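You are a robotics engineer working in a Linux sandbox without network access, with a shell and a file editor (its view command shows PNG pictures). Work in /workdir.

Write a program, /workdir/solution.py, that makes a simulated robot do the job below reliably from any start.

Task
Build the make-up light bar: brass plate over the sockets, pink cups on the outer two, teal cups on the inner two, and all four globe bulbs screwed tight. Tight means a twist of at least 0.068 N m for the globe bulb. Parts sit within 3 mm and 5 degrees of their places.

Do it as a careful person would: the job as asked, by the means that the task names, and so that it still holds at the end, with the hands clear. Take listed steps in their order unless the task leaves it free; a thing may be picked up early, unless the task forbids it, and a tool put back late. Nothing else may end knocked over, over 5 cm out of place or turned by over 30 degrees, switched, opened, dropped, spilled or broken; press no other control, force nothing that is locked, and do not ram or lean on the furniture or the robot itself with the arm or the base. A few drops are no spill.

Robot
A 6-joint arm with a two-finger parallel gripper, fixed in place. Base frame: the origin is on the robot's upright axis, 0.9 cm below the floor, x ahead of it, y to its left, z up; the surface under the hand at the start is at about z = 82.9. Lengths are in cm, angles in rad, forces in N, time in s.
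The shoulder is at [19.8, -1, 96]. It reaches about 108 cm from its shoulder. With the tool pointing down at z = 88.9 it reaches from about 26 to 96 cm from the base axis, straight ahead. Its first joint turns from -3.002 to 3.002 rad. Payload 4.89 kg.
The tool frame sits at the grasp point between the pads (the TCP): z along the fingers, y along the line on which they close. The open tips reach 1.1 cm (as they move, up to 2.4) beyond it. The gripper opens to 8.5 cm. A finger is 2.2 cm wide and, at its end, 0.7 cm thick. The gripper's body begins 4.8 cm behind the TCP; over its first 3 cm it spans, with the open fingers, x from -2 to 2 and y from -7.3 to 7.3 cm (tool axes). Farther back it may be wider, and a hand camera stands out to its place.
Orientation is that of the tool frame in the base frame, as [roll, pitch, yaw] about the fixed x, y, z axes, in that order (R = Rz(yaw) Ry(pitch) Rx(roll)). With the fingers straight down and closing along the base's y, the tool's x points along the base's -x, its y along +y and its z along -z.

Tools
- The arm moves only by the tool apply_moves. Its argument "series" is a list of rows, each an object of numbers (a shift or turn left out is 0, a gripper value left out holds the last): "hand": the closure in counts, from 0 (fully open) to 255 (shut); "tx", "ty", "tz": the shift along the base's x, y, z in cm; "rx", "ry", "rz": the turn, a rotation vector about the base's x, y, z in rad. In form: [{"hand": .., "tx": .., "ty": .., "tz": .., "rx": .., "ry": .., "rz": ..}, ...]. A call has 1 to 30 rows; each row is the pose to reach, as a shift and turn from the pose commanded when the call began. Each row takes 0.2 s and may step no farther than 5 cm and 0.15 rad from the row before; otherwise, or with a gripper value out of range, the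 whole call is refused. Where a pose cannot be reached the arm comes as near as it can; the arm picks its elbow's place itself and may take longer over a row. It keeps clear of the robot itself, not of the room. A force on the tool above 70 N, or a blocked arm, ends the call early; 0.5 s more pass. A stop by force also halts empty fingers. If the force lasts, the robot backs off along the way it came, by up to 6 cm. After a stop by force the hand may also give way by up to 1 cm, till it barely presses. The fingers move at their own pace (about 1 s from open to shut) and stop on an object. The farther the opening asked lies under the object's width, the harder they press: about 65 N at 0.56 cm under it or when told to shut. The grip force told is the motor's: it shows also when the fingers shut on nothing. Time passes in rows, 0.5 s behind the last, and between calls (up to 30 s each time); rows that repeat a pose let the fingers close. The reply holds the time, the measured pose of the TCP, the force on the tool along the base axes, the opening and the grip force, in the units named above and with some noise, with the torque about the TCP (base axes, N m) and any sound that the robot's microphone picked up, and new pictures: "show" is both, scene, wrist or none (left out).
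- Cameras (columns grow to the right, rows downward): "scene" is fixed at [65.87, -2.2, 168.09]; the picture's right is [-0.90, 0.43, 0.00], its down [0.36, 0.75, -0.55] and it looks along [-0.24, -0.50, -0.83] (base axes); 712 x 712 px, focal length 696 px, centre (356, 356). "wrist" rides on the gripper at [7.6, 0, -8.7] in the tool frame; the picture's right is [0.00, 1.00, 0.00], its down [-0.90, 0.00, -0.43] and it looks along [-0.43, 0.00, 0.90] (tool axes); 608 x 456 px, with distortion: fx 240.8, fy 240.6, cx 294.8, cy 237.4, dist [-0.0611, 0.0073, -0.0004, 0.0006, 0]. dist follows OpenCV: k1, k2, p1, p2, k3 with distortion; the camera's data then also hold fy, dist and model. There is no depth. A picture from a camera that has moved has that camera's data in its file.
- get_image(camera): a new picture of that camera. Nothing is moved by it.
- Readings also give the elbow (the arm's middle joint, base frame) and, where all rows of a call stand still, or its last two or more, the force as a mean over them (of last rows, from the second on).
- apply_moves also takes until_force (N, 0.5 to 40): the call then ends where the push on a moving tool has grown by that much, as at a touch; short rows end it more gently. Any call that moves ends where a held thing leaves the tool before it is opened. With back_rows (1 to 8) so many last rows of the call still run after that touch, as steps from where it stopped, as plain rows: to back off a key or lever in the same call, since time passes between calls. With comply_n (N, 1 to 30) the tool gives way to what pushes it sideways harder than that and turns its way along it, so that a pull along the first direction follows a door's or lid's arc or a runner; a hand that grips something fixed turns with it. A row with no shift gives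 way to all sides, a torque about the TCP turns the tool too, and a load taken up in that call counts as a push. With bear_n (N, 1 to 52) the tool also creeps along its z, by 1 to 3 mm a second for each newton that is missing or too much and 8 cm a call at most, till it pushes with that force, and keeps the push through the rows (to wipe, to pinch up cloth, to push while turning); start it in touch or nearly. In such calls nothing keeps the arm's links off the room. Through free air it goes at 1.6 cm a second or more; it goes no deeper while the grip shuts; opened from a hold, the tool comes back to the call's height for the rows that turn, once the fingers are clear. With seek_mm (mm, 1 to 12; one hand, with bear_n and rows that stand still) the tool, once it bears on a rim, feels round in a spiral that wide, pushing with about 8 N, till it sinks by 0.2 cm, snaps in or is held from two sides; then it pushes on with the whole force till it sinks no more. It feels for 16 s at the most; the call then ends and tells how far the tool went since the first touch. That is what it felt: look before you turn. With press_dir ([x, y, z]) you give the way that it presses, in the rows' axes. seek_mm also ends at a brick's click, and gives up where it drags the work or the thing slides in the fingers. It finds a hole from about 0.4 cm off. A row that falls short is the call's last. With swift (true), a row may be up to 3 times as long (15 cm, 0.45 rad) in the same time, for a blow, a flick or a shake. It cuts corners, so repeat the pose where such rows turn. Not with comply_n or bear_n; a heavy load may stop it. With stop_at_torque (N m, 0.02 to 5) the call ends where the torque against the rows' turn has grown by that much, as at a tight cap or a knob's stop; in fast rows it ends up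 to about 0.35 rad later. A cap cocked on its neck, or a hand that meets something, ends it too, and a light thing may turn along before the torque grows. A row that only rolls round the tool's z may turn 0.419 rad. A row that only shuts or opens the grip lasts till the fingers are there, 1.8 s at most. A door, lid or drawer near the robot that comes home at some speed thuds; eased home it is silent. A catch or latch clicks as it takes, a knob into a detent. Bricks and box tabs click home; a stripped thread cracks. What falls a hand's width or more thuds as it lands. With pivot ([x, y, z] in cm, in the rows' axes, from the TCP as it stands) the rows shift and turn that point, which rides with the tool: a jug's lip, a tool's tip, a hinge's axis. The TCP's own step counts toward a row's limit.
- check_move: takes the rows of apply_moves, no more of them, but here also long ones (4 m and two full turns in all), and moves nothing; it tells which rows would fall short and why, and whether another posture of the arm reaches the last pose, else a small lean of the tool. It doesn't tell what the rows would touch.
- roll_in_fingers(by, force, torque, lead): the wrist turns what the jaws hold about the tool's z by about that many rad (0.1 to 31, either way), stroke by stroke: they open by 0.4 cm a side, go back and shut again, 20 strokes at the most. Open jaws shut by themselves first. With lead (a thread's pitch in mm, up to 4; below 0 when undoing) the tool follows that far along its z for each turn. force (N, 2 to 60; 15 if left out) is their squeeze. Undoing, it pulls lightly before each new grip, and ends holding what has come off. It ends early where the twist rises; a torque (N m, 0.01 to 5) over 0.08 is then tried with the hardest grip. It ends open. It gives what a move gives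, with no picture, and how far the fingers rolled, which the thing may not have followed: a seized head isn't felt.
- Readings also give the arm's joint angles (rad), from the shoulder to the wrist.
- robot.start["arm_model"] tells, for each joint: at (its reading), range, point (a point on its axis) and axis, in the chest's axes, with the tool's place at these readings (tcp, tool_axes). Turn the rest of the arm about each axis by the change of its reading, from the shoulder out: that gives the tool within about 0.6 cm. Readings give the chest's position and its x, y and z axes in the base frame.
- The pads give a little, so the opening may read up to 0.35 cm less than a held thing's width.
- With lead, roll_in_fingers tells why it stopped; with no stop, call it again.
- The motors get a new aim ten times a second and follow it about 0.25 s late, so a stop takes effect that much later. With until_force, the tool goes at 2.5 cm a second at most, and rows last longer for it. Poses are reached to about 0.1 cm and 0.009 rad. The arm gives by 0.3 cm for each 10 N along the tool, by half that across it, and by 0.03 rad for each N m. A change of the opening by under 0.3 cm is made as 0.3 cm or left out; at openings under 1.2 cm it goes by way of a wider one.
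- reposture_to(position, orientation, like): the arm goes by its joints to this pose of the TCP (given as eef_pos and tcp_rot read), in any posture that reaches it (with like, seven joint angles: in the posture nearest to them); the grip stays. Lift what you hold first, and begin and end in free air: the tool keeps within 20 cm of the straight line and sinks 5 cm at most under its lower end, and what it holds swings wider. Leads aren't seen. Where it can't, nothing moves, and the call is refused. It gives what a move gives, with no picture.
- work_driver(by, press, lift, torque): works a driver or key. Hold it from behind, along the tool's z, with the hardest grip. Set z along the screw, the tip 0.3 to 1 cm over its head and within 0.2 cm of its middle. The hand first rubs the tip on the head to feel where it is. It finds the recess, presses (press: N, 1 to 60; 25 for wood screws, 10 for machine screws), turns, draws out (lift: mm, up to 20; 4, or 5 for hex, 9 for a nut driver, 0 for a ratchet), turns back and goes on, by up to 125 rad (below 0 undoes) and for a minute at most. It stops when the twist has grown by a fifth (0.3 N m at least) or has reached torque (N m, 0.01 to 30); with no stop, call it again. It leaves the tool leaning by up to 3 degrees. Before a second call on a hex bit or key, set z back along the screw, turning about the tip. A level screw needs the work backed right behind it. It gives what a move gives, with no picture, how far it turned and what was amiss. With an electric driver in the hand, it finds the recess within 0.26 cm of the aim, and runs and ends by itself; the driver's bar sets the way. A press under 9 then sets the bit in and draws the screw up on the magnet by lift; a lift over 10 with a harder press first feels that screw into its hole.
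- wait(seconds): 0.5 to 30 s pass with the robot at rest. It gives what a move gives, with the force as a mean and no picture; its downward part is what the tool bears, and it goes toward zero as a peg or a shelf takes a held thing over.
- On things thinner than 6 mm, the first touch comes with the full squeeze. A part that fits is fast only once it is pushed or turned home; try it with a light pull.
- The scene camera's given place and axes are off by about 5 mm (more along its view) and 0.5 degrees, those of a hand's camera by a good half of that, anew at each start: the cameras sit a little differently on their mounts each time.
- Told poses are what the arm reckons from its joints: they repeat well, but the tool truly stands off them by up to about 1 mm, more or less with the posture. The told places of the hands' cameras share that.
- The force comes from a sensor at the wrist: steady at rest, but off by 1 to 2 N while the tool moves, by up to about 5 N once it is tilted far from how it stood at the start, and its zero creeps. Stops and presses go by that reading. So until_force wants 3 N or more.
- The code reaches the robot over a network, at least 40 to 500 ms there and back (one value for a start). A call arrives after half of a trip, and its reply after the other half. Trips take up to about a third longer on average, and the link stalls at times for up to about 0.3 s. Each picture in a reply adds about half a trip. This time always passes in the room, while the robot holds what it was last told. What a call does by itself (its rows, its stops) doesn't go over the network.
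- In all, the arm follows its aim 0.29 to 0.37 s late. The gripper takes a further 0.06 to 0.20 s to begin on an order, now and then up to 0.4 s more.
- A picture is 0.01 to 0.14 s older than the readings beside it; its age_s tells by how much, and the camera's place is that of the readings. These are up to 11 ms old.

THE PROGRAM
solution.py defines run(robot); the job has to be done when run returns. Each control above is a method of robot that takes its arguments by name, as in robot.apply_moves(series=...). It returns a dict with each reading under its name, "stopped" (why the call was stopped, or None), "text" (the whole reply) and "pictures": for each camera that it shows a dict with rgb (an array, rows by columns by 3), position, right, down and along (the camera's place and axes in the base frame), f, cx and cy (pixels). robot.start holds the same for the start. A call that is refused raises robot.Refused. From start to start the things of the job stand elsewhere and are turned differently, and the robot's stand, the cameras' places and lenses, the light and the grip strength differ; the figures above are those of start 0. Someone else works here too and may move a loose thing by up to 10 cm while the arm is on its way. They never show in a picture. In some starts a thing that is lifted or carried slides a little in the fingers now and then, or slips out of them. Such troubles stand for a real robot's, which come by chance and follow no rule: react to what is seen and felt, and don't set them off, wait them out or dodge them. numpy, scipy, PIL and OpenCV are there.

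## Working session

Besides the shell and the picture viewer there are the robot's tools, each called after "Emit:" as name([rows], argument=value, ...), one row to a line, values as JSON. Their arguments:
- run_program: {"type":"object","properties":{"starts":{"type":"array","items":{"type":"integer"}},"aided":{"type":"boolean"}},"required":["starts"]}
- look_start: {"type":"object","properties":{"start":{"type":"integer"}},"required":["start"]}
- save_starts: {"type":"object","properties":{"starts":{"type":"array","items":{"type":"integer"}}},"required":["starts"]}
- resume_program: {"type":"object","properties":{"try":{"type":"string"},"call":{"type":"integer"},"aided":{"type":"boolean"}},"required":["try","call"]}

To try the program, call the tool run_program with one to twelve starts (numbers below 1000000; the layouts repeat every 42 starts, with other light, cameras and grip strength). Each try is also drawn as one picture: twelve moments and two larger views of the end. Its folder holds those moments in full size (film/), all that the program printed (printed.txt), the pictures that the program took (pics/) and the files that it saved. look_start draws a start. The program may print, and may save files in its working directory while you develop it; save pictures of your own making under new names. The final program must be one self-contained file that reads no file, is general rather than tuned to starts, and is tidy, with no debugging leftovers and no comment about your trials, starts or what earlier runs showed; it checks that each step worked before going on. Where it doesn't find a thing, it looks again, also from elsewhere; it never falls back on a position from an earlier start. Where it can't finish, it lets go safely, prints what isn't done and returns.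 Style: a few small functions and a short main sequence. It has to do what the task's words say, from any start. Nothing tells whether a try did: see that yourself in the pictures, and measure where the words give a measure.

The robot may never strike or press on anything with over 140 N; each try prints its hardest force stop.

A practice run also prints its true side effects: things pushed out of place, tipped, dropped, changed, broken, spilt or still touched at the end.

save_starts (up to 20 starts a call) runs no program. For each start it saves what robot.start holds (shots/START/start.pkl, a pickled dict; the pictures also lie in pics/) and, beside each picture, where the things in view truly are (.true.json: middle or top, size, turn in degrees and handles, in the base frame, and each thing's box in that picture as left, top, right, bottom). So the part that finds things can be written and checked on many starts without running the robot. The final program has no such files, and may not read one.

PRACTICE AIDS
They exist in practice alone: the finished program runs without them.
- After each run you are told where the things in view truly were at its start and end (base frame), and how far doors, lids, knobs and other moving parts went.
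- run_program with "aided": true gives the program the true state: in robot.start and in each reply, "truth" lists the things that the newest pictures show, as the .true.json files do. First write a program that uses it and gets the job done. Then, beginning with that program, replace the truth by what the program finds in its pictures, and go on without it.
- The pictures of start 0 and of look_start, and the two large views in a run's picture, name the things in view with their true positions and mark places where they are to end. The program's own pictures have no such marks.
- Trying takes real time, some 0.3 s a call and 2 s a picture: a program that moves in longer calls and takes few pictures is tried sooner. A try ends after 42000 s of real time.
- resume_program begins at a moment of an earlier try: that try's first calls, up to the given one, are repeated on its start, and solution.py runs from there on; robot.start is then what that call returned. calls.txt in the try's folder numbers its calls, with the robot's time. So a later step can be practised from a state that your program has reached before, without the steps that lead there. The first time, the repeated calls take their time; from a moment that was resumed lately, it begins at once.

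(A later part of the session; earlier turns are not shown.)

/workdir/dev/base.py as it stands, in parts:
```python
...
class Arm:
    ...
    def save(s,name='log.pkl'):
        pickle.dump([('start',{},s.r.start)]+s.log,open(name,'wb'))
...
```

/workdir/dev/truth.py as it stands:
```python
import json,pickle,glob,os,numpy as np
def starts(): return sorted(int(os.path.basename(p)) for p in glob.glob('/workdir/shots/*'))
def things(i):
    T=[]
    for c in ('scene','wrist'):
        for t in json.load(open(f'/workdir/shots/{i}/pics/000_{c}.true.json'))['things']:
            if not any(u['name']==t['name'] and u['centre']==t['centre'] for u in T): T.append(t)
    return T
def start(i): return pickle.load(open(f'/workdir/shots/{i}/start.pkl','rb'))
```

Emit:
run_program(starts=[1012,1013,1014,1015,1016,1017,1018,1019,1020,1021,1022,1023], aided=false)

```text
start 1012: the program ran to its end; ended at 76 s after 63 calls; force stops 0; side effects: none; picture: runs/040_start1012/film.png
truly, at the start (base frame, cm): brass cover plate middle [16.4, -66.4, 83.0], turned 174.0 degrees; fluted socket cup middle [56.8, -59.4, 82.6], turned -36.0 degrees; fluted socket cup middle [49.5, -66.6, 83.2], turned 174.0 degrees; fluted socket cup middle [48.1, -79.8, 83.2], turned 174.0 degrees; fluted socket cup middle [48.8, -73.2, 83.2], turned 174.0 degrees; globe bulb middle [24.5, -76.5, 86.6], turned 174.0 degrees; globe bulb middle [16.6, -75.6, 86.6], turned 174.0 degrees; globe bulb middle [8.6, -74.8, 86.6], turned 174.0 degrees; globe bulb middle [0.6, -73.9, 86.6], turned 174.0 degrees
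truly, at the end (base frame, cm): brass cover plate middle [16.4, -66.4, 83.0], turned 174.0 degrees; fluted socket cup middle [56.8, -59.4, 82.6], turned -36.0 degrees; fluted socket cup middle [49.5, -66.6, 83.2], turned 174.0 degrees; fluted socket cup middle [48.1, -79.8, 83.2], turned 174.0 degrees; fluted socket cup middle [48.8, -73.2, 83.2], turned 174.0 degrees; globe bulb middle [24.5, -76.5, 86.6], turned 174.0 degrees; globe bulb middle [16.6, -75.6, 86.6], turned 174.0 degrees; globe bulb middle [8.6, -74.8, 86.6], turned 174.0 degrees; globe bulb middle [0.6, -73.9, 86.6], turned 174.0 degrees; light bar base middle [17.3, -57.4, 84.5], turned 174.0 degrees; light bar work board middle [26.0, -67.4, 82.7], turned 174.0 degrees; wide middle drawer middle [46.3, -46.8, 70.7], slid to 2.65 (shut 0.0, open 24.0); wax heat dial middle [36.9, -82.9, 85.0], turned to 0.0 degrees (shut 0.0, open 140.0)
truly, parts that move: wide middle drawer slides from 0 (shut) to 240 (open) mm: 26.5 at the start, 26.5 to 26.5 on the way, 26.5 at the end; wax heat dial turns from 0 (shut) to 140 (open) degrees: 0 at the start, 0 to 0 on the way, 0 at the end
Stopped: the light bar is nowhere to be seen. Not done: the brass plate, the pink cup on socket 1, the pink cup on socket 4, the teal cup on socket 2, the teal cup on socket 3, the bulb in socket 1, tightening bulb 1, the bulb in socket 2, tightening bulb 2, the bulb in socket 3, tightening bulb 3, the bulb in socket 4, tightening bulb 4.

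start 1013: the program ran to its end; ended at 808 s after 416 calls; force stops 0; side effects: none; picture: runs/040_start1013/film.png
truly, at the start (base frame, cm): brass cover plate middle [28.9, -65.0, 83.0], turned -176.0 degrees; fluted socket cup middle [71.0, -52.5, 82.0], turned -2.0 degrees; fluted socket cup middle [61.6, -59.6, 83.2], turned -176.0 degrees; fluted socket cup middle [62.5, -72.8, 83.2], turned -176.0 degrees; fluted socket cup middle [62.0, -66.2, 83.2], turned -176.0 degrees; globe bulb middle [38.7, -73.6, 86.6], turned -176.0 degrees; globe bulb middle [30.7, -74.1, 86.6], turned -176.0 degrees; globe bulb middle [22.7, -74.6, 86.6], turned -176.0 degrees; globe bulb middle [14.7, -75.1, 86.6], turned -176.0 degrees; light bar base middle [28.3, -56.0, 84.5], turned -176.0 degrees
truly, at the end (base frame, cm): brass cover plate middle [28.4, -56.0, 84.0], turned -176.0 degrees; fluted socket cup middle [41.2, -55.2, 85.7], turned -37.0 degrees; fluted socket cup middle [24.2, -56.2, 85.7], turned 152.0 degrees; fluted socket cup middle [32.7, -55.6, 85.7], turned 161.0 degrees; fluted socket cup middle [15.7, -56.8, 85.7], turned 159.0 degrees; globe bulb middle [41.1, -55.2, 89.0], turned 178.0 degrees; globe bulb middle [32.6, -55.7, 89.0], turned 177.0 degrees; globe bulb middle [24.1, -56.2, 89.0], turned -172.0 degrees; globe bulb middle [15.7, -56.8, 89.0], turned -173.0 degrees; light bar base middle [28.4, -56.0, 84.5], turned -176.0 degrees; light bar work board middle [38.6, -64.4, 82.7], turned -176.0 degrees; wax heat dial middle [52.0, -77.8, 85.0], turned to 0.0 degrees (shut 0.0, open 140.0); wax warmer middle [52.5, -86.5, 84.8], turned -176.0 degrees; nail lamp button middle [26.3, -91.2, 91.9], slid to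 -0.0 (shut 0.0, open 0.3); roller heater switch middle [67.1, -79.5, 83.8], turned to -0.0 degrees (shut 0.0, open 50.0); hair dryer middle [75.3, -67.1, 84.6], turned -176.0 degrees
truly, parts that move: nail lamp button slides from 0 (shut) to 3 (open) mm: -0 at the start, -0 to -0 on the way, -0 at the end; wax heat dial turns from 0 (shut) to 140 (open) degrees: 0 at the start, 0 to 0 on the way, 0 at the end; curling wand switch turns from 0 (shut) to 50 (open) degrees: -0 at the start, -0 to -0 on the way, -0 at the end; hair dryer switch turns from 0 (shut) to 50 (open) degrees: -0 at the start, -0 to -0 on the way, -0 at the end; roller heater switch turns from 0 (shut) to 50 (open) degrees: -0 at the start, -0 to -0 on the way, -0 at the end; roller heater lid turns from 0 (shut) to 95 (open) degrees: -0 at the start, -0 to -0 on the way, -0 at the end; cleaner start button slides from 0 (shut) to 3 (open) mm: -0 at the start, -0 to -0 on the way, -0 at the end; sprung minus contact slides from 0 (shut) to 4 (open) mm: -0 at the start, -0 to -0 on the way, -0 at the end
The light bar is built.

start 1014: the program ran to its end; ended at 835 s after 422 calls; force stops 0; side effects: none; picture: runs/040_start1014/film.png
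truly, at the start (base frame, cm): brass cover plate middle [42.0, -54.1, 83.7], turned -167.0 degrees; fluted socket cup middle [73.0, -28.0, 82.7], turned 58.0 degrees; fluted socket cup middle [73.5, -43.7, 83.9], turned -167.0 degrees; fluted socket cup middle [76.4, -56.6, 83.9], turned -167.0 degrees; fluted socket cup middle [74.9, -50.2, 83.9], turned -167.0 degrees; globe bulb middle [53.0, -61.1, 87.3], turned -167.0 degrees; globe bulb middle [45.2, -62.8, 87.3], turned -167.0 degrees; globe bulb middle [37.4, -64.5, 87.3], turned -167.0 degrees; globe bulb middle [29.6, -66.3, 87.3], turned -167.0 degrees; light bar base middle [40.1, -45.3, 85.2], turned -167.0 degrees; light bar work board middle [51.5, -52.0, 83.4], turned -167.0 degrees
truly, at the end (base frame, cm): brass cover plate middle [40.0, -45.3, 84.7], turned -168.0 degrees; fluted socket cup middle [52.6, -42.5, 86.4], turned 11.0 degrees; fluted socket cup middle [36.0, -46.2, 86.4], turned 156.0 degrees; fluted socket cup middle [44.2, -44.4, 86.4], turned 167.0 degrees; fluted socket cup middle [27.7, -48.0, 86.4], turned 163.0 degrees; globe bulb middle [52.5, -42.5, 89.7], turned 175.0 degrees; globe bulb middle [44.3, -44.3, 89.7], turned -175.0 degrees; globe bulb middle [36.0, -46.2, 89.7], turned -175.0 degrees; globe bulb middle [27.7, -48.0, 89.7], turned -165.0 degrees; light bar base middle [40.1, -45.3, 85.2], turned -168.0 degrees; light bar work board middle [51.5, -52.0, 83.4], turned -167.0 degrees; wax heat dial middle [66.8, -63.2, 85.7], turned to 0.0 degrees (shut 0.0, open 140.0); wax warmer middle [68.7, -71.8, 85.5], turned -167.0 degrees; nail lamp button middle [43.4, -80.4, 92.6], slid to -0.0 (shut 0.0, open 0.3); roller heater switch middle [82.0, -62.6, 84.5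], turned to -0.0 degrees (shut 0.0, open 50.0); hair dryer middle [88.2, -49.0, 85.3], turned -167.0 degrees
truly, parts that move: nail lamp button slides from 0 (shut) to 3 (open) mm: -0 at the start, -0 to -0 on the way, -0 at the end; wax heat dial turns from 0 (shut) to 140 (open) degrees: 0 at the start, 0 to 0 on the way, 0 at the end; curling wand switch turns from 0 (shut) to 50 (open) degrees: -0 at the start, -0 to -0 on the way, -0 at the end; roller heater switch turns from 0 (shut) to 50 (open) degrees: -0 at the start, -0 to -0 on the way, -0 at the end; hair dryer switch turns from 0 (shut) to 50 (open) degrees: -0 at the start, -0 to -0 on the way, -0 at the end; roller heater lid turns from 0 (shut) to 95 (open) degrees: -0 at the start, -0 to -0 on the way, -0 at the end; sprung minus contact slides from 0 (shut) to 4 (open) mm: -0 at the start, -0 to -0 on the way, -0 at the end
The light bar is built.

start 1015: the program ran to its end; ended at 954 s after 415 calls; force stops 0; side effects: none; picture: runs/040_start1015/film.png
truly, at the start (base frame, cm): brass cover plate middle [54.1, -48.4, 84.8], turned -150.0 degrees; fluted socket cup middle [80.0, -16.6, 83.9], turned 110.0 degrees; fluted socket cup middle [81.0, -29.0, 85.1], turned -150.0 degrees; fluted socket cup middle [87.6, -40.4, 85.1], turned -150.0 degrees; fluted socket cup middle [84.3, -34.7, 85.1], turned -150.0 degrees; globe bulb middle [66.7, -51.8, 88.4], turned -150.0 degrees; globe bulb middle [59.8, -55.8, 88.4], turned -150.0 degrees; globe bulb middle [52.9, -59.8, 88.4], turned -150.0 degrees; globe bulb middle [46.0, -63.8, 88.4], turned -150.0 degrees; rose face cloth middle [-2.6, -57.5, 83.2], its own corners [[-8.7, -73.9, 83.2], [13.1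, -64.1, 83.2], [3.4, -42.0, 83.2], [-18.4, -51.7, 83.2]], 100% lying open; curling wand switch middle [27.9, -62.5, 87.3], turned to -0.0 degrees (shut 0.0, open 50.0); curling wand middle [19.5, -68.0, 84.7], turned -150.0 degrees; lavender oil bottle pump middle [17.6, -81.6, 98.6], slid to -0.0 (shut 0.0, open 1.4); rechargeable cell middle [33.1, -71.7, 83.7], turned -130.0 degrees
truly, at the end (base frame, cm): brass cover plate middle [49.6, -40.6, 85.8], turned -150.0 degrees; fluted socket cup middle [60.5, -34.2, 87.6], turned 70.0 degrees; fluted socket cup middle [45.9, -42.8, 87.6], turned 178.0 degrees; fluted socket cup middle [53.2, -38.5, 87.6], turned -172.0 degrees; fluted socket cup middle [38.5, -47.0, 87.6], turned -174.0 degrees; globe bulb middle [60.6, -34.2, 90.9], turned -159.0 degrees; globe bulb middle [53.2, -38.5, 90.9], turned -150.0 degrees; globe bulb middle [45.9, -42.7, 90.9], turned -150.0 degrees; globe bulb middle [38.5, -47.0, 90.9], turned -140.0 degrees; light bar base middle [49.6, -40.6, 86.4], turned -150.0 degrees; light bar work board middle [62.5, -43.6, 84.6], turned -150.0 degrees; wax heat dial middle [80.5, -49.6, 86.9], turned to 0.0 degrees (shut 0.0, open 140.0); wax warmer middle [84.9, -57.2, 86.6], turned -150.0 degrees; nail lamp button middle [63.5, -73.1, 93.8], slid to -0.0 (shut 0.0, open 0.3); roller heater switch middle [94.8, -44.4, 85.7], turned to -0.0 degrees (shut 0.0, open 50.0); hair dryer middle [96.6, -29.6, 86.5], turned -150.0 degrees
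truly, parts that move: curling wand switch turns from 0 (shut) to 50 (open) degrees: -0 at the start, -0 to -0 on the way, -0 at the end; lavender oil bottle pump slides from 0 (shut) to 14 (open) mm: -0 at the start, -0 to -0 on the way, -0 at the end; nail lamp button slides from 0 (shut) to 3 (open) mm: -0 at the start, -0 to -0 on the way, -0 at the end; wax heat dial turns from 0 (shut) to 140 (open) degrees: 0 at the start, 0 to 0 on the way, 0 at the end; hair dryer switch turns from 0 (shut) to 50 (open) degrees: -0 at the start, -0 to -0 on the way, -0 at the end; roller heater switch turns from 0 (shut) to 50 (open) degrees: -0 at the start, -0 to -0 on the way, -0 at the end; roller heater lid turns from 0 (shut) to 95 (open) degrees: -0 at the start, -0 to -0 on the way, -0 at the end; sprung minus contact slides from 0 (shut) to 4 (open) mm: -0 at the start, -0 to -0 on the way, -0 at the end
The light bar is built.

start 1016: the program ran to its end; ended at 793 s after 416 calls; force stops 0; side effects: none; picture: runs/040_start1016/film.png
truly, at the start (base frame, cm): brass cover plate middle [20.7, -68.3, 84.2], turned 175.0 degrees; fluted socket cup middle [56.4, -58.1, 84.1], turned -118.0 degrees; fluted socket cup middle [53.9, -67.9, 84.5], turned 175.0 degrees; fluted socket cup middle [52.7, -81.1, 84.5], turned 175.0 degrees; fluted socket cup middle [53.3, -74.5, 84.5], turned 175.0 degrees; globe bulb middle [29.1, -78.3, 87.8], turned 175.0 degrees; globe bulb middle [21.1, -77.6, 87.8], turned 175.0 degrees; globe bulb middle [13.1, -76.9, 87.8], turned 175.0 degrees; globe bulb middle [5.2, -76.2, 87.8], turned 175.0 degrees; curling wand switch middle [-8.9, -64.7, 86.7], turned to -0.0 degrees (shut 0.0, open 50.0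); curling wand middle [-18.9, -64.3, 84.1], turned 175.0 degrees; lavender oil bottle pump middle [-28.3, -74.4, 97.9], slid to -0.0 (shut 0.0, open 1.4); rechargeable cell middle [-9.9, -75.2, 83.1], turned -165.0 degrees; light bar base middle [21.5, -59.3, 85.8], turned 175.0 degrees; lavender oil bottle middle [-28.4, -75.0, 88.9], turned 175.0 degrees; rose face cloth middle [-30.9, -43.0, 82.5], its own corners [[-45.3, -52.9, 82.6], [-21.9, -57.5, 82.6], [-17.0, -33.8, 82.6], [-40.5, -29.2, 82.6]], 100% lying open
truly, at the end (base frame, cm): brass cover plate middle [21.5, -59.4, 85.2], turned 175.0 degrees; fluted socket cup middle [34.2, -60.4, 87.0], turned -139.0 degrees; fluted socket cup middle [17.3, -59.0, 87.0], turned 148.0 degrees; fluted socket cup middle [25.7, -59.7, 87.0], turned 152.0 degrees; fluted socket cup middle [8.8, -58.2, 87.0], turned 139.0 degrees; globe bulb middle [34.2, -60.4, 90.3], turned 160.0 degrees; globe bulb middle [25.7, -59.6, 90.3], turned 170.0 degrees; globe bulb middle [17.2, -58.9, 90.3], turned 170.0 degrees; globe bulb middle [8.8, -58.2, 90.3], turned 180.0 degrees; light bar base middle [21.5, -59.3, 85.8], turned 175.0 degrees; light bar work board middle [30.4, -69.1, 84.0], turned 175.0 degrees; wax heat dial middle [41.6, -84.4, 86.3], turned to 0.0 degrees (shut 0.0, open 140.0); wide middle drawer middle [50.1, -50.7, 71.9], slid to 0.0 (shut 0.0, open 24.0); wax warmer middle [40.8, -93.2, 86.0], turned 175.0 degrees; nail lamp button middle [14.2, -93.8, 93.2], slid to -0.0 (shut 0.0, open 0.3); roller heater switch middle [56.3, -88.5, 85.1], turned to -0.0 degrees (shut 0.0, open 50.0)
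truly, parts that move: curling wand switch turns from 0 (shut) to 50 (open) degrees: -0 at the start, -0 to -0 on the way, -0 at the end; lavender oil bottle pump slides from 0 (shut) to 14 (open) mm: -0 at the start, -0 to -0 on the way, -0 at the end; nail lamp button slides from 0 (shut) to 3 (open) mm: -0 at the start, -0 to -0 on the way, -0 at the end; roller drawer slides from 0 (shut) to 240 (open) mm: 0 at the start, 0 to 0 on the way, 0 at the end; wax heat dial turns from 0 (shut) to 140 (open) degrees: 0 at the start, 0 to 0 on the way, 0 at the end; wide middle drawer slides from 0 (shut) to 240 (open) mm: 0 at the start, 0 to 0 on the way, 0 at the end; roller heater switch turns from 0 (shut) to 50 (open) degrees: -0 at the start, -0 to -0 on the way, -0 at the end; hair dryer switch turns from 0 (shut) to 50 (open) degrees: -0 at the start, -0 to -0 on the way, -0 at the end
The light bar is built.

start 1017: the program ran to its end; ended at 985 s after 431 calls; force stops 0; side effects: none; picture: runs/040_start1017/film.png
truly, at the start (base frame, cm): brass cover plate middle [32.7, -63.0, 83.8], turned -179.0 degrees; fluted socket cup middle [69.7, -47.3, 82.9], turned -48.0 degrees; fluted socket cup middle [65.7, -59.3, 84.1], turned -179.0 degrees; fluted socket cup middle [65.9, -72.5, 84.1], turned -179.0 degrees; fluted socket cup middle [65.8, -65.9, 84.1], turned -179.0 degrees; globe bulb middle [42.1, -72.1, 87.4], turned -179.0 degrees; globe bulb middle [34.1, -72.2, 87.4], turned -179.0 degrees; globe bulb middle [26.1, -72.3, 87.4], turned -179.0 degrees; globe bulb middle [18.1, -72.4, 87.4], turned -179.0 degrees; light bar base middle [32.6, -54.0, 85.4], turned -179.0 degrees; light bar work board middle [42.4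, -62.9, 83.6], turned -179.0 degrees
truly, at the end (base frame, cm): brass cover plate middle [32.7, -54.1, 84.8], turned -179.0 degrees; fluted socket cup middle [45.3, -53.9, 86.6], turned -91.0 degrees; fluted socket cup middle [28.4, -54.2, 86.6], turned 140.0 degrees; fluted socket cup middle [36.9, -54.0, 86.6], turned 150.0 degrees; fluted socket cup middle [19.8, -54.3, 86.6], turned 148.0 degrees; globe bulb middle [45.4, -53.9, 89.9], turned 161.0 degrees; globe bulb middle [36.9, -54.0, 89.9], turned 171.0 degrees; globe bulb middle [28.4, -54.1, 89.9], turned 172.0 degrees; globe bulb middle [19.9, -54.3, 89.9], turned -178.0 degrees; light bar base middle [32.7, -54.1, 85.4], turned -179.0 degrees; light bar work board middle [42.4, -62.9, 83.6], turned -179.0 degrees; wax heat dial middle [55.1, -76.9, 85.9], turned to 0.0 degrees (shut 0.0, open 140.0); wax warmer middle [55.3, -85.7, 85.6], turned -179.0 degrees; nail lamp button middle [28.8, -89.1, 92.8], slid to -0.0 (shut 0.0, open 0.3); roller heater switch middle [70.2, -79.5, 84.7], turned to -0.0 degrees (shut 0.0, open 50.0); hair dryer middle [79.0, -67.4, 85.5], turned -179.0 degrees
truly, parts that move: curling wand switch turns from 0 (shut) to 50 (open) degrees: -0 at the start, -0 to -0 on the way, -0 at the end; wax heat dial turns from 0 (shut) to 140 (open) degrees: 0 at the start, 0 to 0 on the way, 0 at the end; nail lamp button slides from 0 (shut) to 3 (open) mm: -0 at the start, -0 to -0 on the way, -0 at the end; roller heater switch turns from 0 (shut) to 50 (open) degrees: -0 at the start, -0 to -0 on the way, -0 at the end; hair dryer switch turns from 0 (shut) to 50 (open) degrees: -0 at the start, -0 to -0 on the way, -0 at the end; roller heater lid turns from 0 (shut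) to 95 (open) degrees: -0 at the start, -0 to -0 on the way, -0 at the end; sprung minus contact slides from 0 (shut) to 4 (open) mm: -0 at the start, -0 to -0 on the way, -0 at the end
The light bar is built.

start 1018: the program ran to its end; ended at 966 s after 418 calls; force stops 0; side effects: none; picture: runs/040_start1018/film.png
truly, at the start (base frame, cm): brass cover plate middle [65.0, 17.9, 84.3], turned -105.0 degrees; fluted socket cup middle [57.4, 54.9, 83.4], turned -34.0 degrees; fluted socket cup middle [70.2, 50.7, 84.6], turned -105.0 degrees; fluted socket cup middle [82.9, 47.3, 84.6], turned -105.0 degrees; fluted socket cup middle [76.5, 49.0, 84.6], turned -105.0 degrees; globe bulb middle [76.2, 24.5, 87.9], turned -105.0 degrees; globe bulb middle [74.2, 16.8, 87.9], turned -105.0 degrees; globe bulb middle [72.2, 9.0, 87.9], turned -105.0 degrees; globe bulb middle [70.2, 1.3, 87.9], turned -105.0 degrees; light bar base middle [56.3, 20.2, 85.9], turned -105.0 degrees; light bar work board middle [67.5, 27.3, 84.1], turned -105.0 degrees; curling wand switch middle [56.5, -10.7, 86.8], turned to -0.0 degrees (shut 0.0, open 50.0)
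truly, at the end (base frame, cm): brass cover plate middle [56.2, 20.3, 85.3], turned -105.0 degrees; fluted socket cup middle [53.0, 7.9, 87.1], turned -89.0 degrees; fluted socket cup middle [55.2, 16.1, 87.1], turned -148.0 degrees; fluted socket cup middle [57.4, 24.4, 87.1], turned -138.0 degrees; fluted socket cup middle [59.5, 32.6, 87.1], turned -141.0 degrees; globe bulb middle [59.5, 32.6, 90.4], turned -130.0 degrees; globe bulb middle [57.3, 24.4, 90.4], turned -119.0 degrees; globe bulb middle [55.2, 16.2, 90.4], turned -119.0 degrees; globe bulb middle [53.0, 7.9, 90.4], turned -110.0 degrees; light bar base middle [56.3, 20.3, 85.9], turned -105.0 degrees; light bar work board middle [67.5, 27.3, 84.1], turned -105.0 degrees; wax heat dial middle [84.4, 35.8, 86.4], turned to 0.0 degrees (shut 0.0, open 140.0); wax warmer middle [92.9, 33.6, 86.1], turned -105.0 degrees; nail lamp button middle [89.1, 7.2, 93.3], slid to -0.0 (shut 0.0, open 0.3); roller heater switch middle [90.8, 49.6, 85.2], turned to -0.0 degrees (shut 0.0, open 50.0); hair dryer middle [81.6, 61.3, 86.0], turned -105.0 degrees
truly, parts that move: curling wand switch turns from 0 (shut) to 50 (open) degrees: -0 at the start, -0 to -0 on the way, -0 at the end; nail lamp button slides from 0 (shut) to 3 (open) mm: -0 at the start, -0 to -0 on the way, -0 at the end; wax heat dial turns from 0 (shut) to 140 (open) degrees: 0 at the start, 0 to 0 on the way, 0 at the end; roller heater switch turns from 0 (shut) to 50 (open) degrees: -0 at the start, -0 to -0 on the way, -0 at the end; hair dryer switch turns from 0 (shut) to 50 (open) degrees: -0 at the start, -0 to -0 on the way, -0 at the end; roller heater lid turns from 0 (shut) to 95 (open) degrees: -0 at the start, -0 to -0 on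 the way, -0 at the end; sprung minus contact slides from 0 (shut) to 4 (open) mm: -0 at the start, -0 to -0 on the way, -0 at the end
The light bar is built.

start 1019: the program ran to its end; ended at 927 s after 418 calls; force stops 0; side effects: none; picture: runs/040_start1019/film.png
truly, at the start (base frame, cm): brass cover plate middle [40.3, -59.9, 84.3], turned -170.0 degrees; fluted socket cup middle [72.0, -35.6, 83.4], turned 171.0 degrees; fluted socket cup middle [72.2, -51.1, 84.6], turned -170.0 degrees; fluted socket cup middle [74.5, -64.1, 84.6], turned -170.0 degrees; fluted socket cup middle [73.3, -57.6, 84.6], turned -170.0 degrees; globe bulb middle [50.9, -67.4, 87.9], turned -170.0 degrees; globe bulb middle [43.0, -68.8, 87.9], turned -170.0 degrees; globe bulb middle [35.1, -70.1, 87.9], turned -170.0 degrees; globe bulb middle [27.2, -71.5, 87.9], turned -170.0 degrees
truly, at the end (base frame, cm): brass cover plate middle [38.8, -51.0, 85.3], turned -170.0 degrees; fluted socket cup middle [51.4, -48.9, 87.1], turned 129.0 degrees; fluted socket cup middle [34.6, -51.8, 87.1], turned 152.0 degrees; fluted socket cup middle [43.0, -50.4, 87.1], turned 158.0 degrees; fluted socket cup middle [26.3, -53.1, 87.1], turned 159.0 degrees; globe bulb middle [51.3, -48.9, 90.4], turned 180.0 degrees; globe bulb middle [42.9, -50.3, 90.4], turned 180.0 degrees; globe bulb middle [34.6, -51.7, 90.4], turned -170.0 degrees; globe bulb middle [26.2, -53.2, 90.4], turned -171.0 degrees; light bar base middle [38.8, -51.0, 85.9], turned -170.0 degrees; light bar work board middle [49.8, -58.3, 84.1], turned -170.0 degrees; wax heat dial middle [64.6, -70.2, 86.4], turned to 0.0 degrees (shut 0.0, open 140.0); wax warmer middle [66.0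, -78.9, 86.1], turned -170.0 degrees; nail lamp button middle [40.4, -86.3, 93.3], slid to -0.0 (shut 0.0, open 0.3); roller heater switch middle [79.8, -70.3, 85.2], turned to -0.0 degrees (shut 0.0, open 50.0); hair dryer middle [86.7, -57.1, 86.0], turned -170.0 degrees
truly, parts that move: wide middle drawer slides from 0 (shut) to 240 (open) mm: 0 at the start, 0 to 0 on the way, 0 at the end; nail lamp button slides from 0 (shut) to 3 (open) mm: -0 at the start, -0 to -0 on the way, -0 at the end; wax heat dial turns from 0 (shut) to 140 (open) degrees: 0 at the start, 0 to 0 on the way, 0 at the end; curling wand switch turns from 0 (shut) to 50 (open) degrees: -0 at the start, -0 to -0 on the way, -0 at the end; hair dryer switch turns from 0 (shut) to 50 (open) degrees: -0 at the start, -0 to -0 on the way, -0 at the end; roller heater switch turns from 0 (shut) to 50 (open) degrees: -0 at the start, -0 to -0 on the way, -0 at the end; roller heater lid turns from 0 (shut) to 95 (open) degrees: -0 at the start, -0 to -0 on the way, -0 at the end; sprung minus contact slides from 0 (shut) to 4 (open) mm: -0 at the start, -0 to -0 on the way, -0 at the end
The light bar is built.

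start 1020: the program ran to its end; ended at 838 s after 418 calls; force stops 0; side effects: none; picture: runs/040_start1020/film.png
truly, at the start (base frame, cm): brass cover plate middle [60.1, 21.1, 84.1], turned -91.0 degrees; fluted socket cup middle [45.9, 58.4, 83.2], turned 47.0 degrees; fluted socket cup middle [57.7, 54.2, 84.4], turned -91.0 degrees; fluted socket cup middle [70.8, 53.8, 84.4], turned -91.0 degrees; fluted socket cup middle [64.2, 54.0, 84.4], turned -91.0 degrees; globe bulb middle [69.5, 30.1, 87.7], turned -91.0 degrees; globe bulb middle [69.3, 22.1, 87.7], turned -91.0 degrees; globe bulb middle [69.1, 14.1, 87.7], turned -91.0 degrees; globe bulb middle [68.9, 6.1, 87.7], turned -91.0 degrees; light bar base middle [51.1, 21.3, 85.7], turned -91.0 degrees
truly, at the end (base frame, cm): brass cover plate middle [51.2, 21.3, 85.1], turned -91.0 degrees; fluted socket cup middle [51.5, 34.0, 86.9], turned 1.0 degrees; fluted socket cup middle [51.1, 17.0, 86.9], turned -127.0 degrees; fluted socket cup middle [51.3, 25.5, 86.9], turned -127.0 degrees; fluted socket cup middle [50.9, 8.5, 86.9], turned -126.0 degrees; globe bulb middle [51.4, 34.0, 90.2], turned -103.0 degrees; globe bulb middle [51.2, 25.5, 90.2], turned -103.0 degrees; globe bulb middle [51.0, 17.0, 90.2], turned -93.0 degrees; globe bulb middle [50.9, 8.5, 90.2], turned -83.0 degrees; light bar base middle [51.1, 21.3, 85.7], turned -91.0 degrees; light bar work board middle [60.4, 30.8, 83.9], turned -91.0 degrees; wax heat dial middle [74.9, 42.9, 86.2], turned to 0.0 degrees (shut 0.0, open 140.0); wax warmer middle [83.7, 42.7, 85.9], turned -91.0 degrees; nail lamp button middle [86.0, 16.2, 93.1], slid to -0.0 (shut 0.0, open 0.3); roller heater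 switch middle [78.0, 57.9, 85.0], turned to -0.0 degrees (shut 0.0, open 50.0); hair dryer middle [66.3, 67.2, 85.8], turned -91.0 degrees
truly, parts that move: wax heat dial turns from 0 (shut) to 140 (open) degrees: 0 at the start, 0 to 0 on the way, 0 at the end; nail lamp button slides from 0 (shut) to 3 (open) mm: -0 at the start, -0 to -0 on the way, -0 at the end; curling wand switch turns from 0 (shut) to 50 (open) degrees: -0 at the start, -0 to -0 on the way, -0 at the end; hair dryer switch turns from 0 (shut) to 50 (open) degrees: -0 at the start, -0 to -0 on the way, -0 at the end; roller heater switch turns from 0 (shut) to 50 (open) degrees: -0 at the start, -0 to -0 on the way, -0 at the end; roller heater lid turns from 0 (shut) to 95 (open) degrees: -0 at the start, -0 to -0 on the way, -0 at the end; sprung minus contact slides from 0 (shut) to 4 (open) mm: -0 at the start, -0 to -0 on the way, -0 at the end
The light bar is built.

start 1021: the program ran to its end; ended at 807 s after 416 calls; force stops 0; side effects: none; picture: runs/040_start1021/film.png
truly, at the start (base frame, cm): brass cover plate middle [62.3, -0.1, 83.7], turned -88.0 degrees; fluted socket cup middle [51.4, 42.1, 82.7], turned 165.0 degrees; fluted socket cup middle [57.8, 32.8, 83.9], turned -88.0 degrees; fluted socket cup middle [71.0, 33.3, 83.9], turned -88.0 degrees; fluted socket cup middle [64.4, 33.0, 83.9], turned -88.0 degrees; globe bulb middle [71.1, 9.5, 87.3], turned -88.0 degrees; globe bulb middle [71.4, 1.5, 87.3], turned -88.0 degrees; globe bulb middle [71.7, -6.5, 87.3], turned -88.0 degrees; globe bulb middle [72.0, -14.5, 87.3], turned -88.0 degrees; curling wand switch middle [62.3, -29.9, 86.2], turned to -0.0 degrees (shut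 0.0, open 50.0); curling wand middle [63.2, -39.9, 83.6], turned -88.0 degrees; light bar base middle [53.3, -0.4, 85.2], turned -88.0 degrees; rechargeable cell middle [72.9, -29.6, 82.6], turned -68.0 degrees; rose face cloth middle [43.5, -54.4, 82.0], its own corners [[55.1, -67.5, 82.0], [56.8, -43.7, 82.0], [32.7, -41.8, 82.0], [31.0, -65.6, 82.0]], 100% lying open; lavender oil bottle pump middle [74.3, -48.0, 97.4], slid to -0.0 (shut 0.0, open 1.4); lavender oil bottle middle [75.0, -47.9, 88.4], turned -88.0 degrees
truly, at the end (base frame, cm): brass cover plate middle [53.1, -0.4, 84.7], turned -88.0 degrees; fluted socket cup middle [52.7, 12.5, 86.4], turned 134.0 degrees; fluted socket cup middle [53.3, -4.5, 86.4], turned -105.0 degrees; fluted socket cup middle [53.0, 4.0, 86.4], turned -104.0 degrees; fluted socket cup middle [53.6, -13.1, 86.4], turned -103.0 degrees; globe bulb middle [52.7, 12.5, 89.7], turned -86.0 degrees; globe bulb middle [53.0, 4.0, 89.7], turned -76.0 degrees; globe bulb middle [53.3, -4.5, 89.7], turned -66.0 degrees; globe bulb middle [53.6, -13.0, 89.7], turned -66.0 degrees; light bar base middle [53.1, -0.3, 85.2], turned -88.0 degrees; light bar work board middle [61.9, 9.7, 83.4], turned -88.0 degrees; wax heat dial middle [75.7, 22.6, 85.7], turned to 0.0 degrees (shut 0.0, open 140.0); wax warmer middle [84.5, 22.9, 85.5], turned -88.0 degrees; wide middle drawer middle [37.2, 26.8, 71.4], slid to 3.98 (shut 0.0, open 24.0); nail lamp button middle [88.4, -3.4, 92.6], slid to -0.0 (shut 0.0, open 0.3); roller heater switch middle [77.9, 37.7, 84.6], turned to -0.0 degrees (shut 0.0, open 50.0)
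truly, parts that move: curling wand switch turns from 0 (shut) to 50 (open) degrees: -0 at the start, -0 to -0 on the way, -0 at the end; lavender oil bottle pump slides from 0 (shut) to 14 (open) mm: -0 at the start, -0 to -0 on the way, -0 at the end; nail lamp button slides from 0 (shut) to 3 (open) mm: -0 at the start, -0 to -0 on the way, -0 at the end; wax heat dial turns from 0 (shut) to 140 (open) degrees: 0 at the start, 0 to 0 on the way, 0 at the end; wide middle drawer slides from 0 (shut) to 240 (open) mm: 39.8 at the start, 39.8 to 39.8 on the way, 39.8 at the end; roller heater switch turns from 0 (shut) to 50 (open) degrees: -0 at the start, -0 to -0 on the way, -0 at the end; hair dryer switch turns from 0 (shut) to 50 (open) degrees: -0 at the start, -0 to -0 on the way, -0 at the end; roller heater lid turns from 0 (shut) to 95 (open) degrees: -0 at the start, -0 to -0 on the way, -0 at the end
The light bar is built.

start 1022: the program ran to its end; ended at 922 s after 431 calls; force stops 0; side effects: none; picture: runs/040_start1022/film.png
truly, at the start (base frame, cm): brass cover plate middle [29.0, -60.5, 84.2], turned 177.0 degrees; fluted socket cup middle [65.0, -43.7, 83.2], turned -148.0 degrees; fluted socket cup middle [62.1, -58.8, 84.4], turned 177.0 degrees; fluted socket cup middle [61.5, -72.0, 84.4], turned 177.0 degrees; fluted socket cup middle [61.8, -65.4, 84.4], turned 177.0 degrees; globe bulb middle [37.7, -70.1, 87.8], turned 177.0 degrees; globe bulb middle [29.7, -69.8, 87.8], turned 177.0 degrees; globe bulb middle [21.8, -69.4, 87.8], turned 177.0 degrees; globe bulb middle [13.8, -69.0, 87.8], turned 177.0 degrees; light bar base middle [29.4, -51.5, 85.7], turned 177.0 degrees; light bar work board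 middle [38.7, -61.0, 83.9], turned 177.0 degrees; curling wand switch middle [-0.7, -58.1, 86.7], turned to -0.0 degrees (shut 0.0, open 50.0); nail lamp button middle [23.4, -86.3, 93.1], slid to -0.0 (shut 0.0, open 0.3); rechargeable cell middle [-1.4, -68.6, 83.1], turned -163.0 degrees; curling wand middle [-10.7, -58.1, 84.1], turned 177.0 degrees; nail lamp middle [29.0, -84.5, 87.5], turned 177.0 degrees
truly, at the end (base frame, cm): brass cover plate middle [29.5, -51.6, 85.2], turned 177.0 degrees; fluted socket cup middle [42.2, -52.1, 86.9], turned 171.0 degrees; fluted socket cup middle [25.2, -51.3, 86.9], turned 137.0 degrees; fluted socket cup middle [33.7, -51.7, 86.9], turned 143.0 degrees; fluted socket cup middle [16.7, -50.9, 86.9], turned 146.0 degrees; globe bulb middle [42.2, -52.1, 90.2], turned 164.0 degrees; globe bulb middle [33.7, -51.7, 90.2], turned 164.0 degrees; globe bulb middle [25.2, -51.3, 90.2], turned 175.0 degrees; globe bulb middle [16.7, -50.9, 90.2], turned 175.0 degrees; light bar base middle [29.4, -51.5, 85.7], turned 177.0 degrees; light bar work board middle [38.7, -61.0, 83.9], turned 177.0 degrees; wax heat dial middle [50.5, -75.8, 86.2], turned to 0.0 degrees (shut 0.0, open 140.0); wide middle drawer middle [57.6, -41.8, 71.9], slid to 0.0 (shut 0.0, open 24.0); wax warmer middle [50.1, -84.6, 86.0], turned 177.0 degrees; nail lamp button middle [23.4, -86.3, 93.1], slid to -0.0 (shut 0.0, open 0.3); roller heater switch middle [65.3, -79.2, 85.1], turned to -0.0 degrees (shut 0.0, open 50.0)
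truly, parts that move: curling wand switch turns from 0 (shut) to 50 (open) degrees: -0 at the start, -0 to -0 on the way, -0 at the end; nail lamp button slides from 0 (shut) to 3 (open) mm: -0 at the start, -0 to -0 on the way, -0 at the end; wax heat dial turns from 0 (shut) to 140 (open) degrees: 0 at the start, 0 to 0 on the way, 0 at the end; roller drawer slides from 0 (shut) to 240 (open) mm: 0 at the start, 0 to 0 on the way, 0 at the end; wide middle drawer slides from 0 (shut) to 240 (open) mm: 0 at the start, 0 to 0 on the way, 0 at the end; roller heater switch turns from 0 (shut) to 50 (open) degrees: -0 at the start, -0 to -0 on the way, -0 at the end; hair dryer switch turns from 0 (shut) to 50 (open) degrees: -0 at the start, -0 to -0 on the way, -0 at the end; roller heater lid turns from 0 (shut) to 95 (open) degrees: -0 at the start, -0 to -0 on the way, -0 at the end
The light bar is built.

start 1023: the program ran to its end; ended at 875 s after 426 calls; force stops 0; side effects: none; picture: runs/040_start1023/film.png
truly, at the start (base frame, cm): brass cover plate middle [59.8, 21.7, 83.9], turned -90.0 degrees; fluted socket cup middle [41.7, 55.1, 82.9], turned -41.0 degrees; fluted socket cup middle [56.8, 54.8, 84.1], turned -90.0 degrees; fluted socket cup middle [70.0, 54.7, 84.1], turned -90.0 degrees; fluted socket cup middle [63.4, 54.7, 84.1], turned -90.0 degrees; globe bulb middle [69.1, 30.9, 87.5], turned -90.0 degrees; globe bulb middle [69.1, 22.9, 87.5], turned -90.0 degrees; globe bulb middle [69.0, 14.9, 87.5], turned -90.0 degrees; globe bulb middle [68.9, 6.9, 87.5], turned -90.0 degrees; curling wand switch middle [58.6, -8.0, 86.4], turned to -0.0 degrees (shut 0.0, open 50.0); light bar base middle [50.8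, 21.8, 85.4], turned -90.0 degrees; curling wand middle [59.0, -18.0, 83.8], turned -90.0 degrees; rechargeable cell middle [69.1, -8.3, 82.8], turned -70.0 degrees; nail lamp button middle [85.8, 17.2, 92.8], slid to -0.0 (shut 0.0, open 0.3); lavender oil bottle pump middle [69.8, -26.6, 97.6], slid to -0.0 (shut 0.0, open 1.4); curling wand cord middle [85.1, 0.1, 86.8]
truly, at the end (base frame, cm): brass cover plate middle [50.9, 21.9, 84.9], turned -91.0 degrees; fluted socket cup middle [51.0, 34.6, 86.6], turned -92.0 degrees; fluted socket cup middle [50.8, 17.6, 86.6], turned -129.0 degrees; fluted socket cup middle [50.9, 26.1, 86.6], turned -124.0 degrees; fluted socket cup middle [50.7, 9.1, 86.6], turned -126.0 degrees; globe bulb middle [51.0, 34.6, 89.9], turned -111.0 degrees; globe bulb middle [50.9, 26.1, 89.9], turned -101.0 degrees; globe bulb middle [50.8, 17.6, 89.9], turned -91.0 degrees; globe bulb middle [50.7, 9.1, 89.9], turned -81.0 degrees; light bar base middle [50.8, 21.8, 85.4], turned -91.0 degrees; light bar work board middle [59.9, 31.4, 83.6], turned -90.0 degrees; wax heat dial middle [74.3, 43.8, 85.9], turned to 0.0 degrees (shut 0.0, open 140.0); wax warmer middle [83.1, 43.7, 85.7], turned -90.0 degrees; nail lamp button middle [85.8, 17.2, 92.8], slid to -0.0 (shut 0.0, open 0.3); roller heater switch middle [77.1, 58.8, 84.7], turned to -0.0 degrees (shut 0.0, open 50.0); hair dryer middle [65.3, 67.9, 85.5], turned -90.0 degrees
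truly, parts that move: curling wand switch turns from 0 (shut) to 50 (open) degrees: -0 at the start, -0 to -0 on the way, -0 at the end; nail lamp button slides from 0 (shut) to 3 (open) mm: -0 at the start, -0 to -0 on the way, -0 at the end; lavender oil bottle pump slides from 0 (shut) to 14 (open) mm: -0 at the start, -0 to -0 on the way, -0 at the end; wax heat dial turns from 0 (shut) to 140 (open) degrees: 0 at the start, 0 to 0 on the way, 0 at the end; hair dryer switch turns from 0 (shut) to 50 (open) degrees: -0 at the start, -0 to -0 on the way, -0 at the end; roller heater switch turns from 0 (shut) to 50 (open) degrees: -0 at the start, -0 to -0 on the way, -0 at the end; roller heater lid turns from 0 (shut) to 95 (open) degrees: -0 at the start, -0 to -0 on the way, -0 at the end; sprung minus contact slides from 0 (shut) to 4 (open) mm: -0 at the start, -0 to -0 on the way, -0 at the end
The light bar is built.
```

```bash
cd /workdir && ls runs/040_start1012/pics | grep png | tr '\n' ' '; python - <<'E'
from PIL import Image, ImageDraw
import glob
fs=sorted(glob.glob('runs/040_start1012/pics/*wrist.png'))
W=Image.new('RGB',(6*330,((len(fs)+5)//6)*248))
for i,f in enumerate(fs):
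    im=Image.open(f).resize((330,248))
    ImageDraw.Draw(im).text((5,5),f[-13:-10],fill='red')
    W.paste(im,(i%6*330,i//6*248))
W.save('/tmp/ev.png')
E
cat dev/lib.py dev/t29.py
```

```text
000_scene.png 000_wrist.png 028_wrist.png 032_wrist.png 034_wrist.png 037_wrist.png 039_wrist.png 042_wrist.png 045_wrist.png 048_wrist.png 050_wrist.png 052_wrist.png 055_wrist.png 058_wrist.png 062_wrist.png 065_wrist.png 067_wrist.png 070_wrist.png 072_wrist.png import pickle,glob,time,sys
exec(''.join(open(f'/workdir/src/{f}.py').read() for f in ('a_head','b_view','c_arm','d_task')))
from mont import mont
np.set_printoptions(precision=3,suppress=True,linewidth=200)
def load(run):
    L=pickle.load(open(glob.glob(f'/workdir/runs/{run}/log.pkl')[0],'rb'))
    return L
def pic(r,cam='wrist'):
    p=dict(r['pictures'][cam])
    if p['rgb'].ndim<3: p['rgb']=cv2.imdecode(p['rgb'],1)
    return p
def toolof(r): return Pose(r['eef_pos'],Rotation.from_euler('xyz',r['tcp_rot']).as_matrix())
def shots(L): return [i for i,l in enumerate(L) if i and 'wrist' in (l[2].get('pictures') or {})]
def truths(r,name): return [t for t in r.get('truth',[]) if name in t['name']]
def overlay(v,strokes,centre,r=55,size=330,col=(0,0,255)):
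    x,y=v.project(centre).round().astype(int); k=size/(2*r)
    M=np.array([[k,0,-(x-r)*k],[0,k,-(y-r)*k]])
    im=cv2.warpAffine(v.picture['rgb'],M,(size,size),flags=cv2.INTER_CUBIC)
    for q in v.project(strokes).mean(-2).reshape(-1,2):
        cv2.circle(im,tuple(((M@[*q,1])*16).astype(int).tolist()),20,col,-1,cv2.LINE_AA,4)
    return im
def fits(L,part=None,tag=''):
    for i,(n,k,r) in enumerate(L):
        if n=='fit' and (part is None or k['part']==part) and tag in k['tag']:
            j=max(s for s in shots(L) if s<i)
            yield i,j,k,Pose(r['position'],r['axes']),r['quality']
MOUNT={'014_start1':[0.112,0.255,-0.138,-0.003,-0.003,0.001],'015_start2':[-0.345,0.036,-0.465,0,-0.004,0],'015_start3':[-0.055,0.111,0.077,0.003,-0.002,0],'015_start5':[-0.188,0.162,-0.32,0.005,-0.001,0.003],'015_start6':[0.398,-0.279,0.243,-0.002,-0.005,0.004],'015_start8':[0.123,-0.038,-0.26,0.003,0,0.001]}

def is_green(rgb):
    hue, saturation, value = np.moveaxis(cv2.cvtColor(rgb, cv2.COLOR_RGB2HSV), -1, 0)
    return (hue > 60) & (hue < 160) & (saturation > 0.12) & (value > 0.1)
from lib import *
import truth as TR
np.set_printoptions(precision=2)
src=open('/workdir/src/b_view.py').read(); i=src.index('def see_board'); exec(src[i:src.index('def tint_masks')].replace('return board','return board,best'))
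for cam in ('scene',):
    E=[]
    for s in TR.starts():
        S=TR.start(s); T=TR.things(s); pl=[t for t in T if 'plate' in t['name']][0]
        K=Pose(pl['centre'],turn(np.radians(pl['yaw']+180)*UP)); c=K.point([9.7,0,0]); h=np.array(S['eef_pos'])
        b,q=see_board(View(S['pictures'][cam]),h)
        e=(apart(b.position,c),abs(np.degrees(wrap(2*(b.heading()-K.heading()))/2))) if b else (-1,-1)
        E.append([s,q,*e,apart(h,c),np.hypot(*c[:2])])
    E=np.array(E); print(cam,len(E),'none',(E[:,2]<0).sum(),'bad',(E[:,2]>9).sum()); print(E[np.argsort(-E[:,2])[:4]], E.min(0), np.median(E,0), E.max(0))
d=[]
for run in sorted(glob.glob('/workdir/runs/032_*'))+sorted(glob.glob('/workdir/runs/029_*')):
    L=load(run.split('/')[-1]); S=shots(L)
    if not S: continue
    b=[t for i in S for t in truths(L[i][2],'work board')][0]
    c=View(pic(L[S[0]][2])).colour(plane_grid(np.array(b['centre']),12,.5)); m=greenest(c,.45)
    d.append([*np.log(np.median(c[m],0)/np.median(c[is_green(c)],0)),m.mean()])
d=np.array(d); d=np.c_[d[:,1],d[:,0]-d[:,1],d[:,2]-d[:,1]]; print(np.min(d,0),np.max(d,0))
```

View /tmp/ev.png

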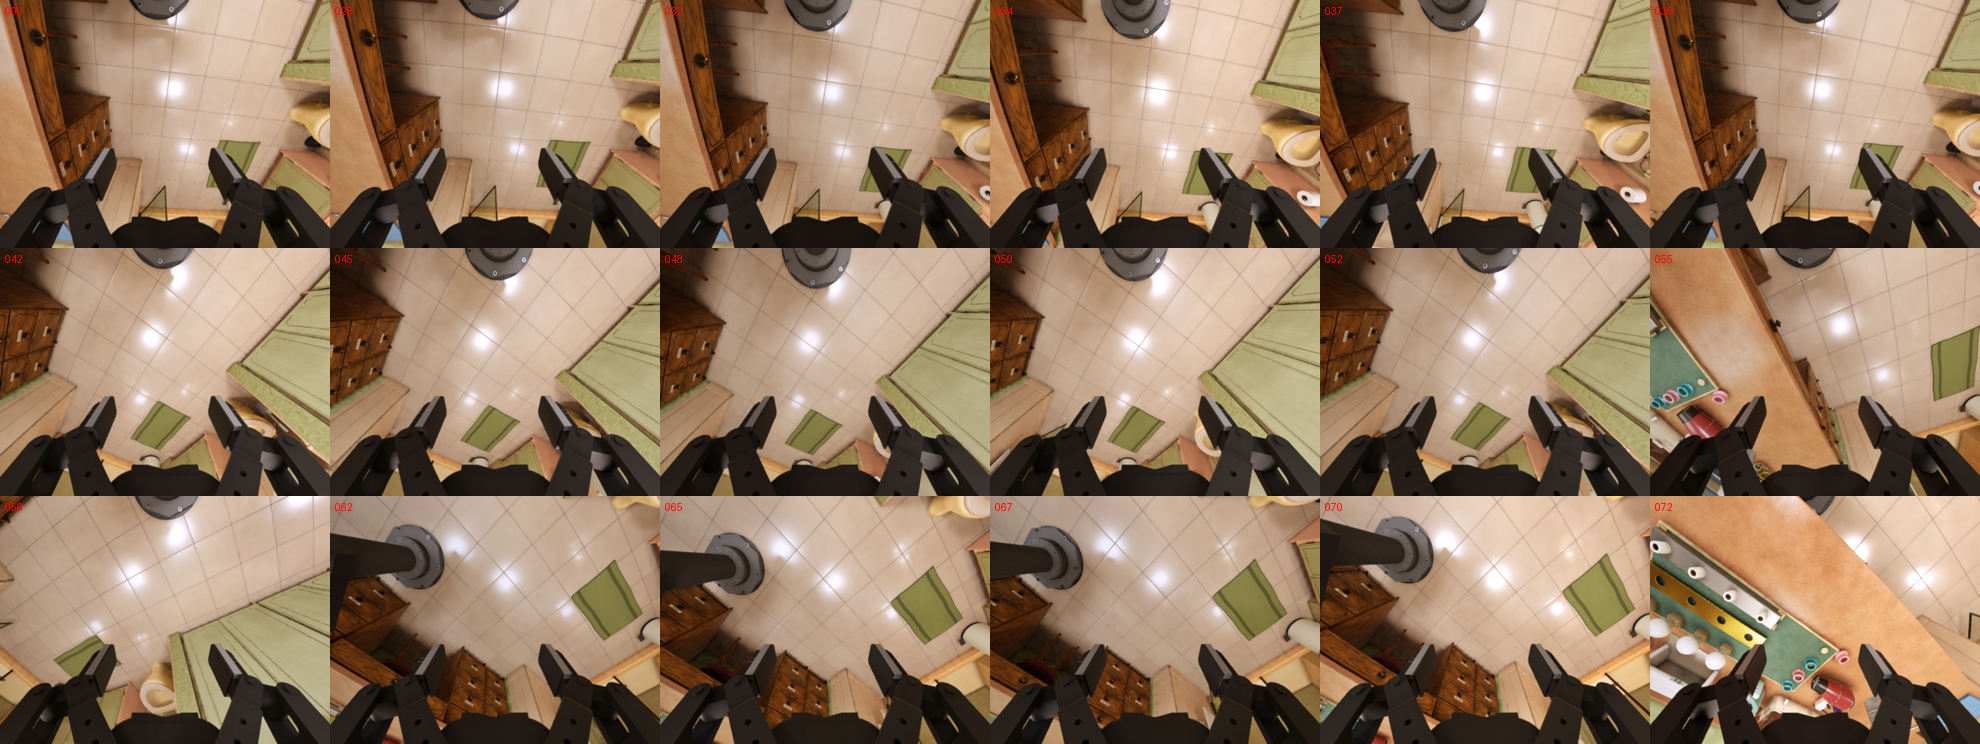

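View /workdir/runs/040_start1012/pics/000_scene.png

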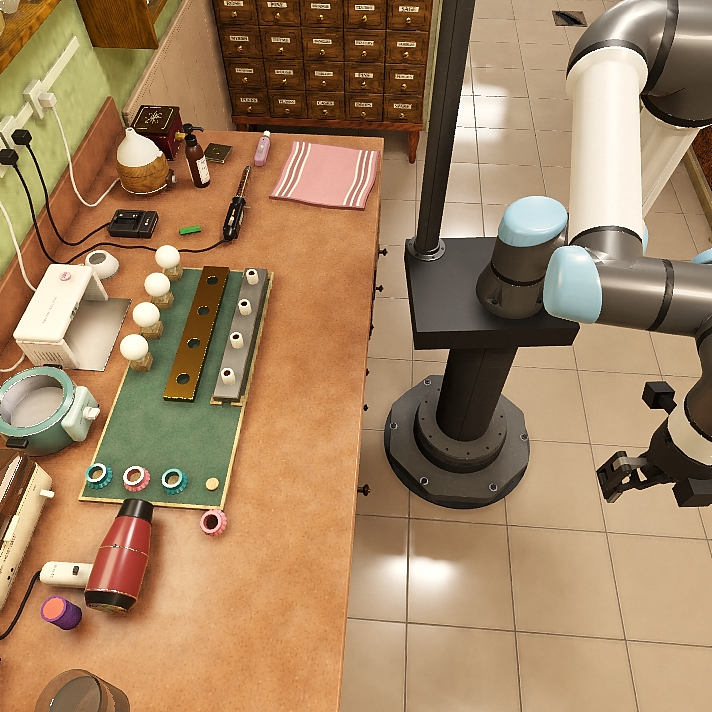

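```bash
cd /workdir/dev && cat ../runs/040_start1012/pics/000_wrist.json ../runs/040_start1012/pics/000_scene.json; echo; cat truth.py; ls ../shots | tr '\n' ' '; python t29.py 2>&1 | head -12; head -30 ../runs/040_start1012/calls.txt | tr '\n' ';'
```

```text
{"position": [56.04, 0.6, 115.41], "right": [-0.0025, 1.0, -0.0004], "down": [0.9022, 0.0025, 0.4314], "along": [0.4314, 0.0008, -0.9022], "f": 240.8, "cx": 294.8, "cy": 237.4, "fy": 240.6, "dist": [-0.0611, 0.0073, -0.0004, 0.0006, 0], "model": "radial", "age_s": 0.048}{"position": [91.9, -36.69, 176.74], "right": [0.0357, 0.9994, 0.0], "down": [0.811, -0.029, -0.5844], "along": [-0.584, 0.0209, -0.8115], "f": 584.0, "cx": 356.0, "cy": 356.0, "age_s": 0.078}
import json,pickle,glob,os,numpy as np
def starts(): return sorted(int(os.path.basename(p)) for p in glob.glob('/workdir/shots/*'))
def things(i):
    T=[]
    for c in ('scene','wrist'):
        for t in json.load(open(f'/workdir/shots/{i}/pics/000_{c}.true.json'))['things']:
            if not any(u['name']==t['name'] and u['centre']==t['centre'] for u in T): T.append(t)
    return T
def start(i): return pickle.load(open(f'/workdir/shots/{i}/start.pkl','rb'))
0 1 10 11 12 13 133 134 14 15 16 17 18 19 2 20 200 201 202 203 204 205 206 207 208 209 21 210 211 212 213 214 215 216 217 218 219 22 220 221 222 223 224 225 226 227 228 229 23 230 231 232 233 234 235 236 237 238 239 24 240 241 242 243 244 245 246 247 248 249 25 250 251 252 253 254 255 256 257 258 259 26 260 261 262 263 264 265 266 267 268 269 27 270 271 272 273 274 275 276 277 278 28 29 3 30 31 32 33 34 35 36 37 38 39 4 40 41 42 43 49 5 50 6 7 75 8 84 9 91 92 scene 131 none 0 bad 0
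[[  3.     0.37   4.83   7.    50.58  74.47]
 [238.     0.37   4.43   6.    33.32  65.66]
 [268.     0.43   4.21   6.    20.15  71.34]
 [ 75.     0.42   3.82   6.    12.33  66.35]] [ 0.    0.37  0.27  0.   12.24 58.41] [213.     0.44   1.75   3.    33.32  73.65] [278.     0.53   4.83  10.    58.46  80.17]
[-0.03 -0.01 -0.02] [0.01 0.01 0.01]
1 2.0 s apply_moves;2 2.3 s check_move;3 2.6 s check_move;4 2.8 s check_move;5 3.1 s check_move;6 3.4 s check_move;7 3.6 s check_move;8 3.8 s check_move;9 4.0 s check_move;10 4.3 s check_move;11 4.5 s check_move;12 4.8 s check_move;13 5.0 s check_move;14 5.3 s check_move;15 5.5 s check_move;16 5.8 s check_move;17 6.0 s check_move;18 6.2 s check_move;19 6.5 s check_move;20 6.7 s check_move;21 7.0 s check_move;22 7.3 s check_move;23 7.5 s check_move;24 7.8 s check_move;25 8.0 s check_move;26 9.1 s apply_moves;27 11.4 s apply_moves;28 13.5 s apply_moves;29 13.8 s check_move;30 15.9 s apply_moves;
```

Emit:
save_starts(starts=[1012])

```text
shots/1012: start.pkl, pics/000_scene.true.json, pics/000_wrist.true.json
```

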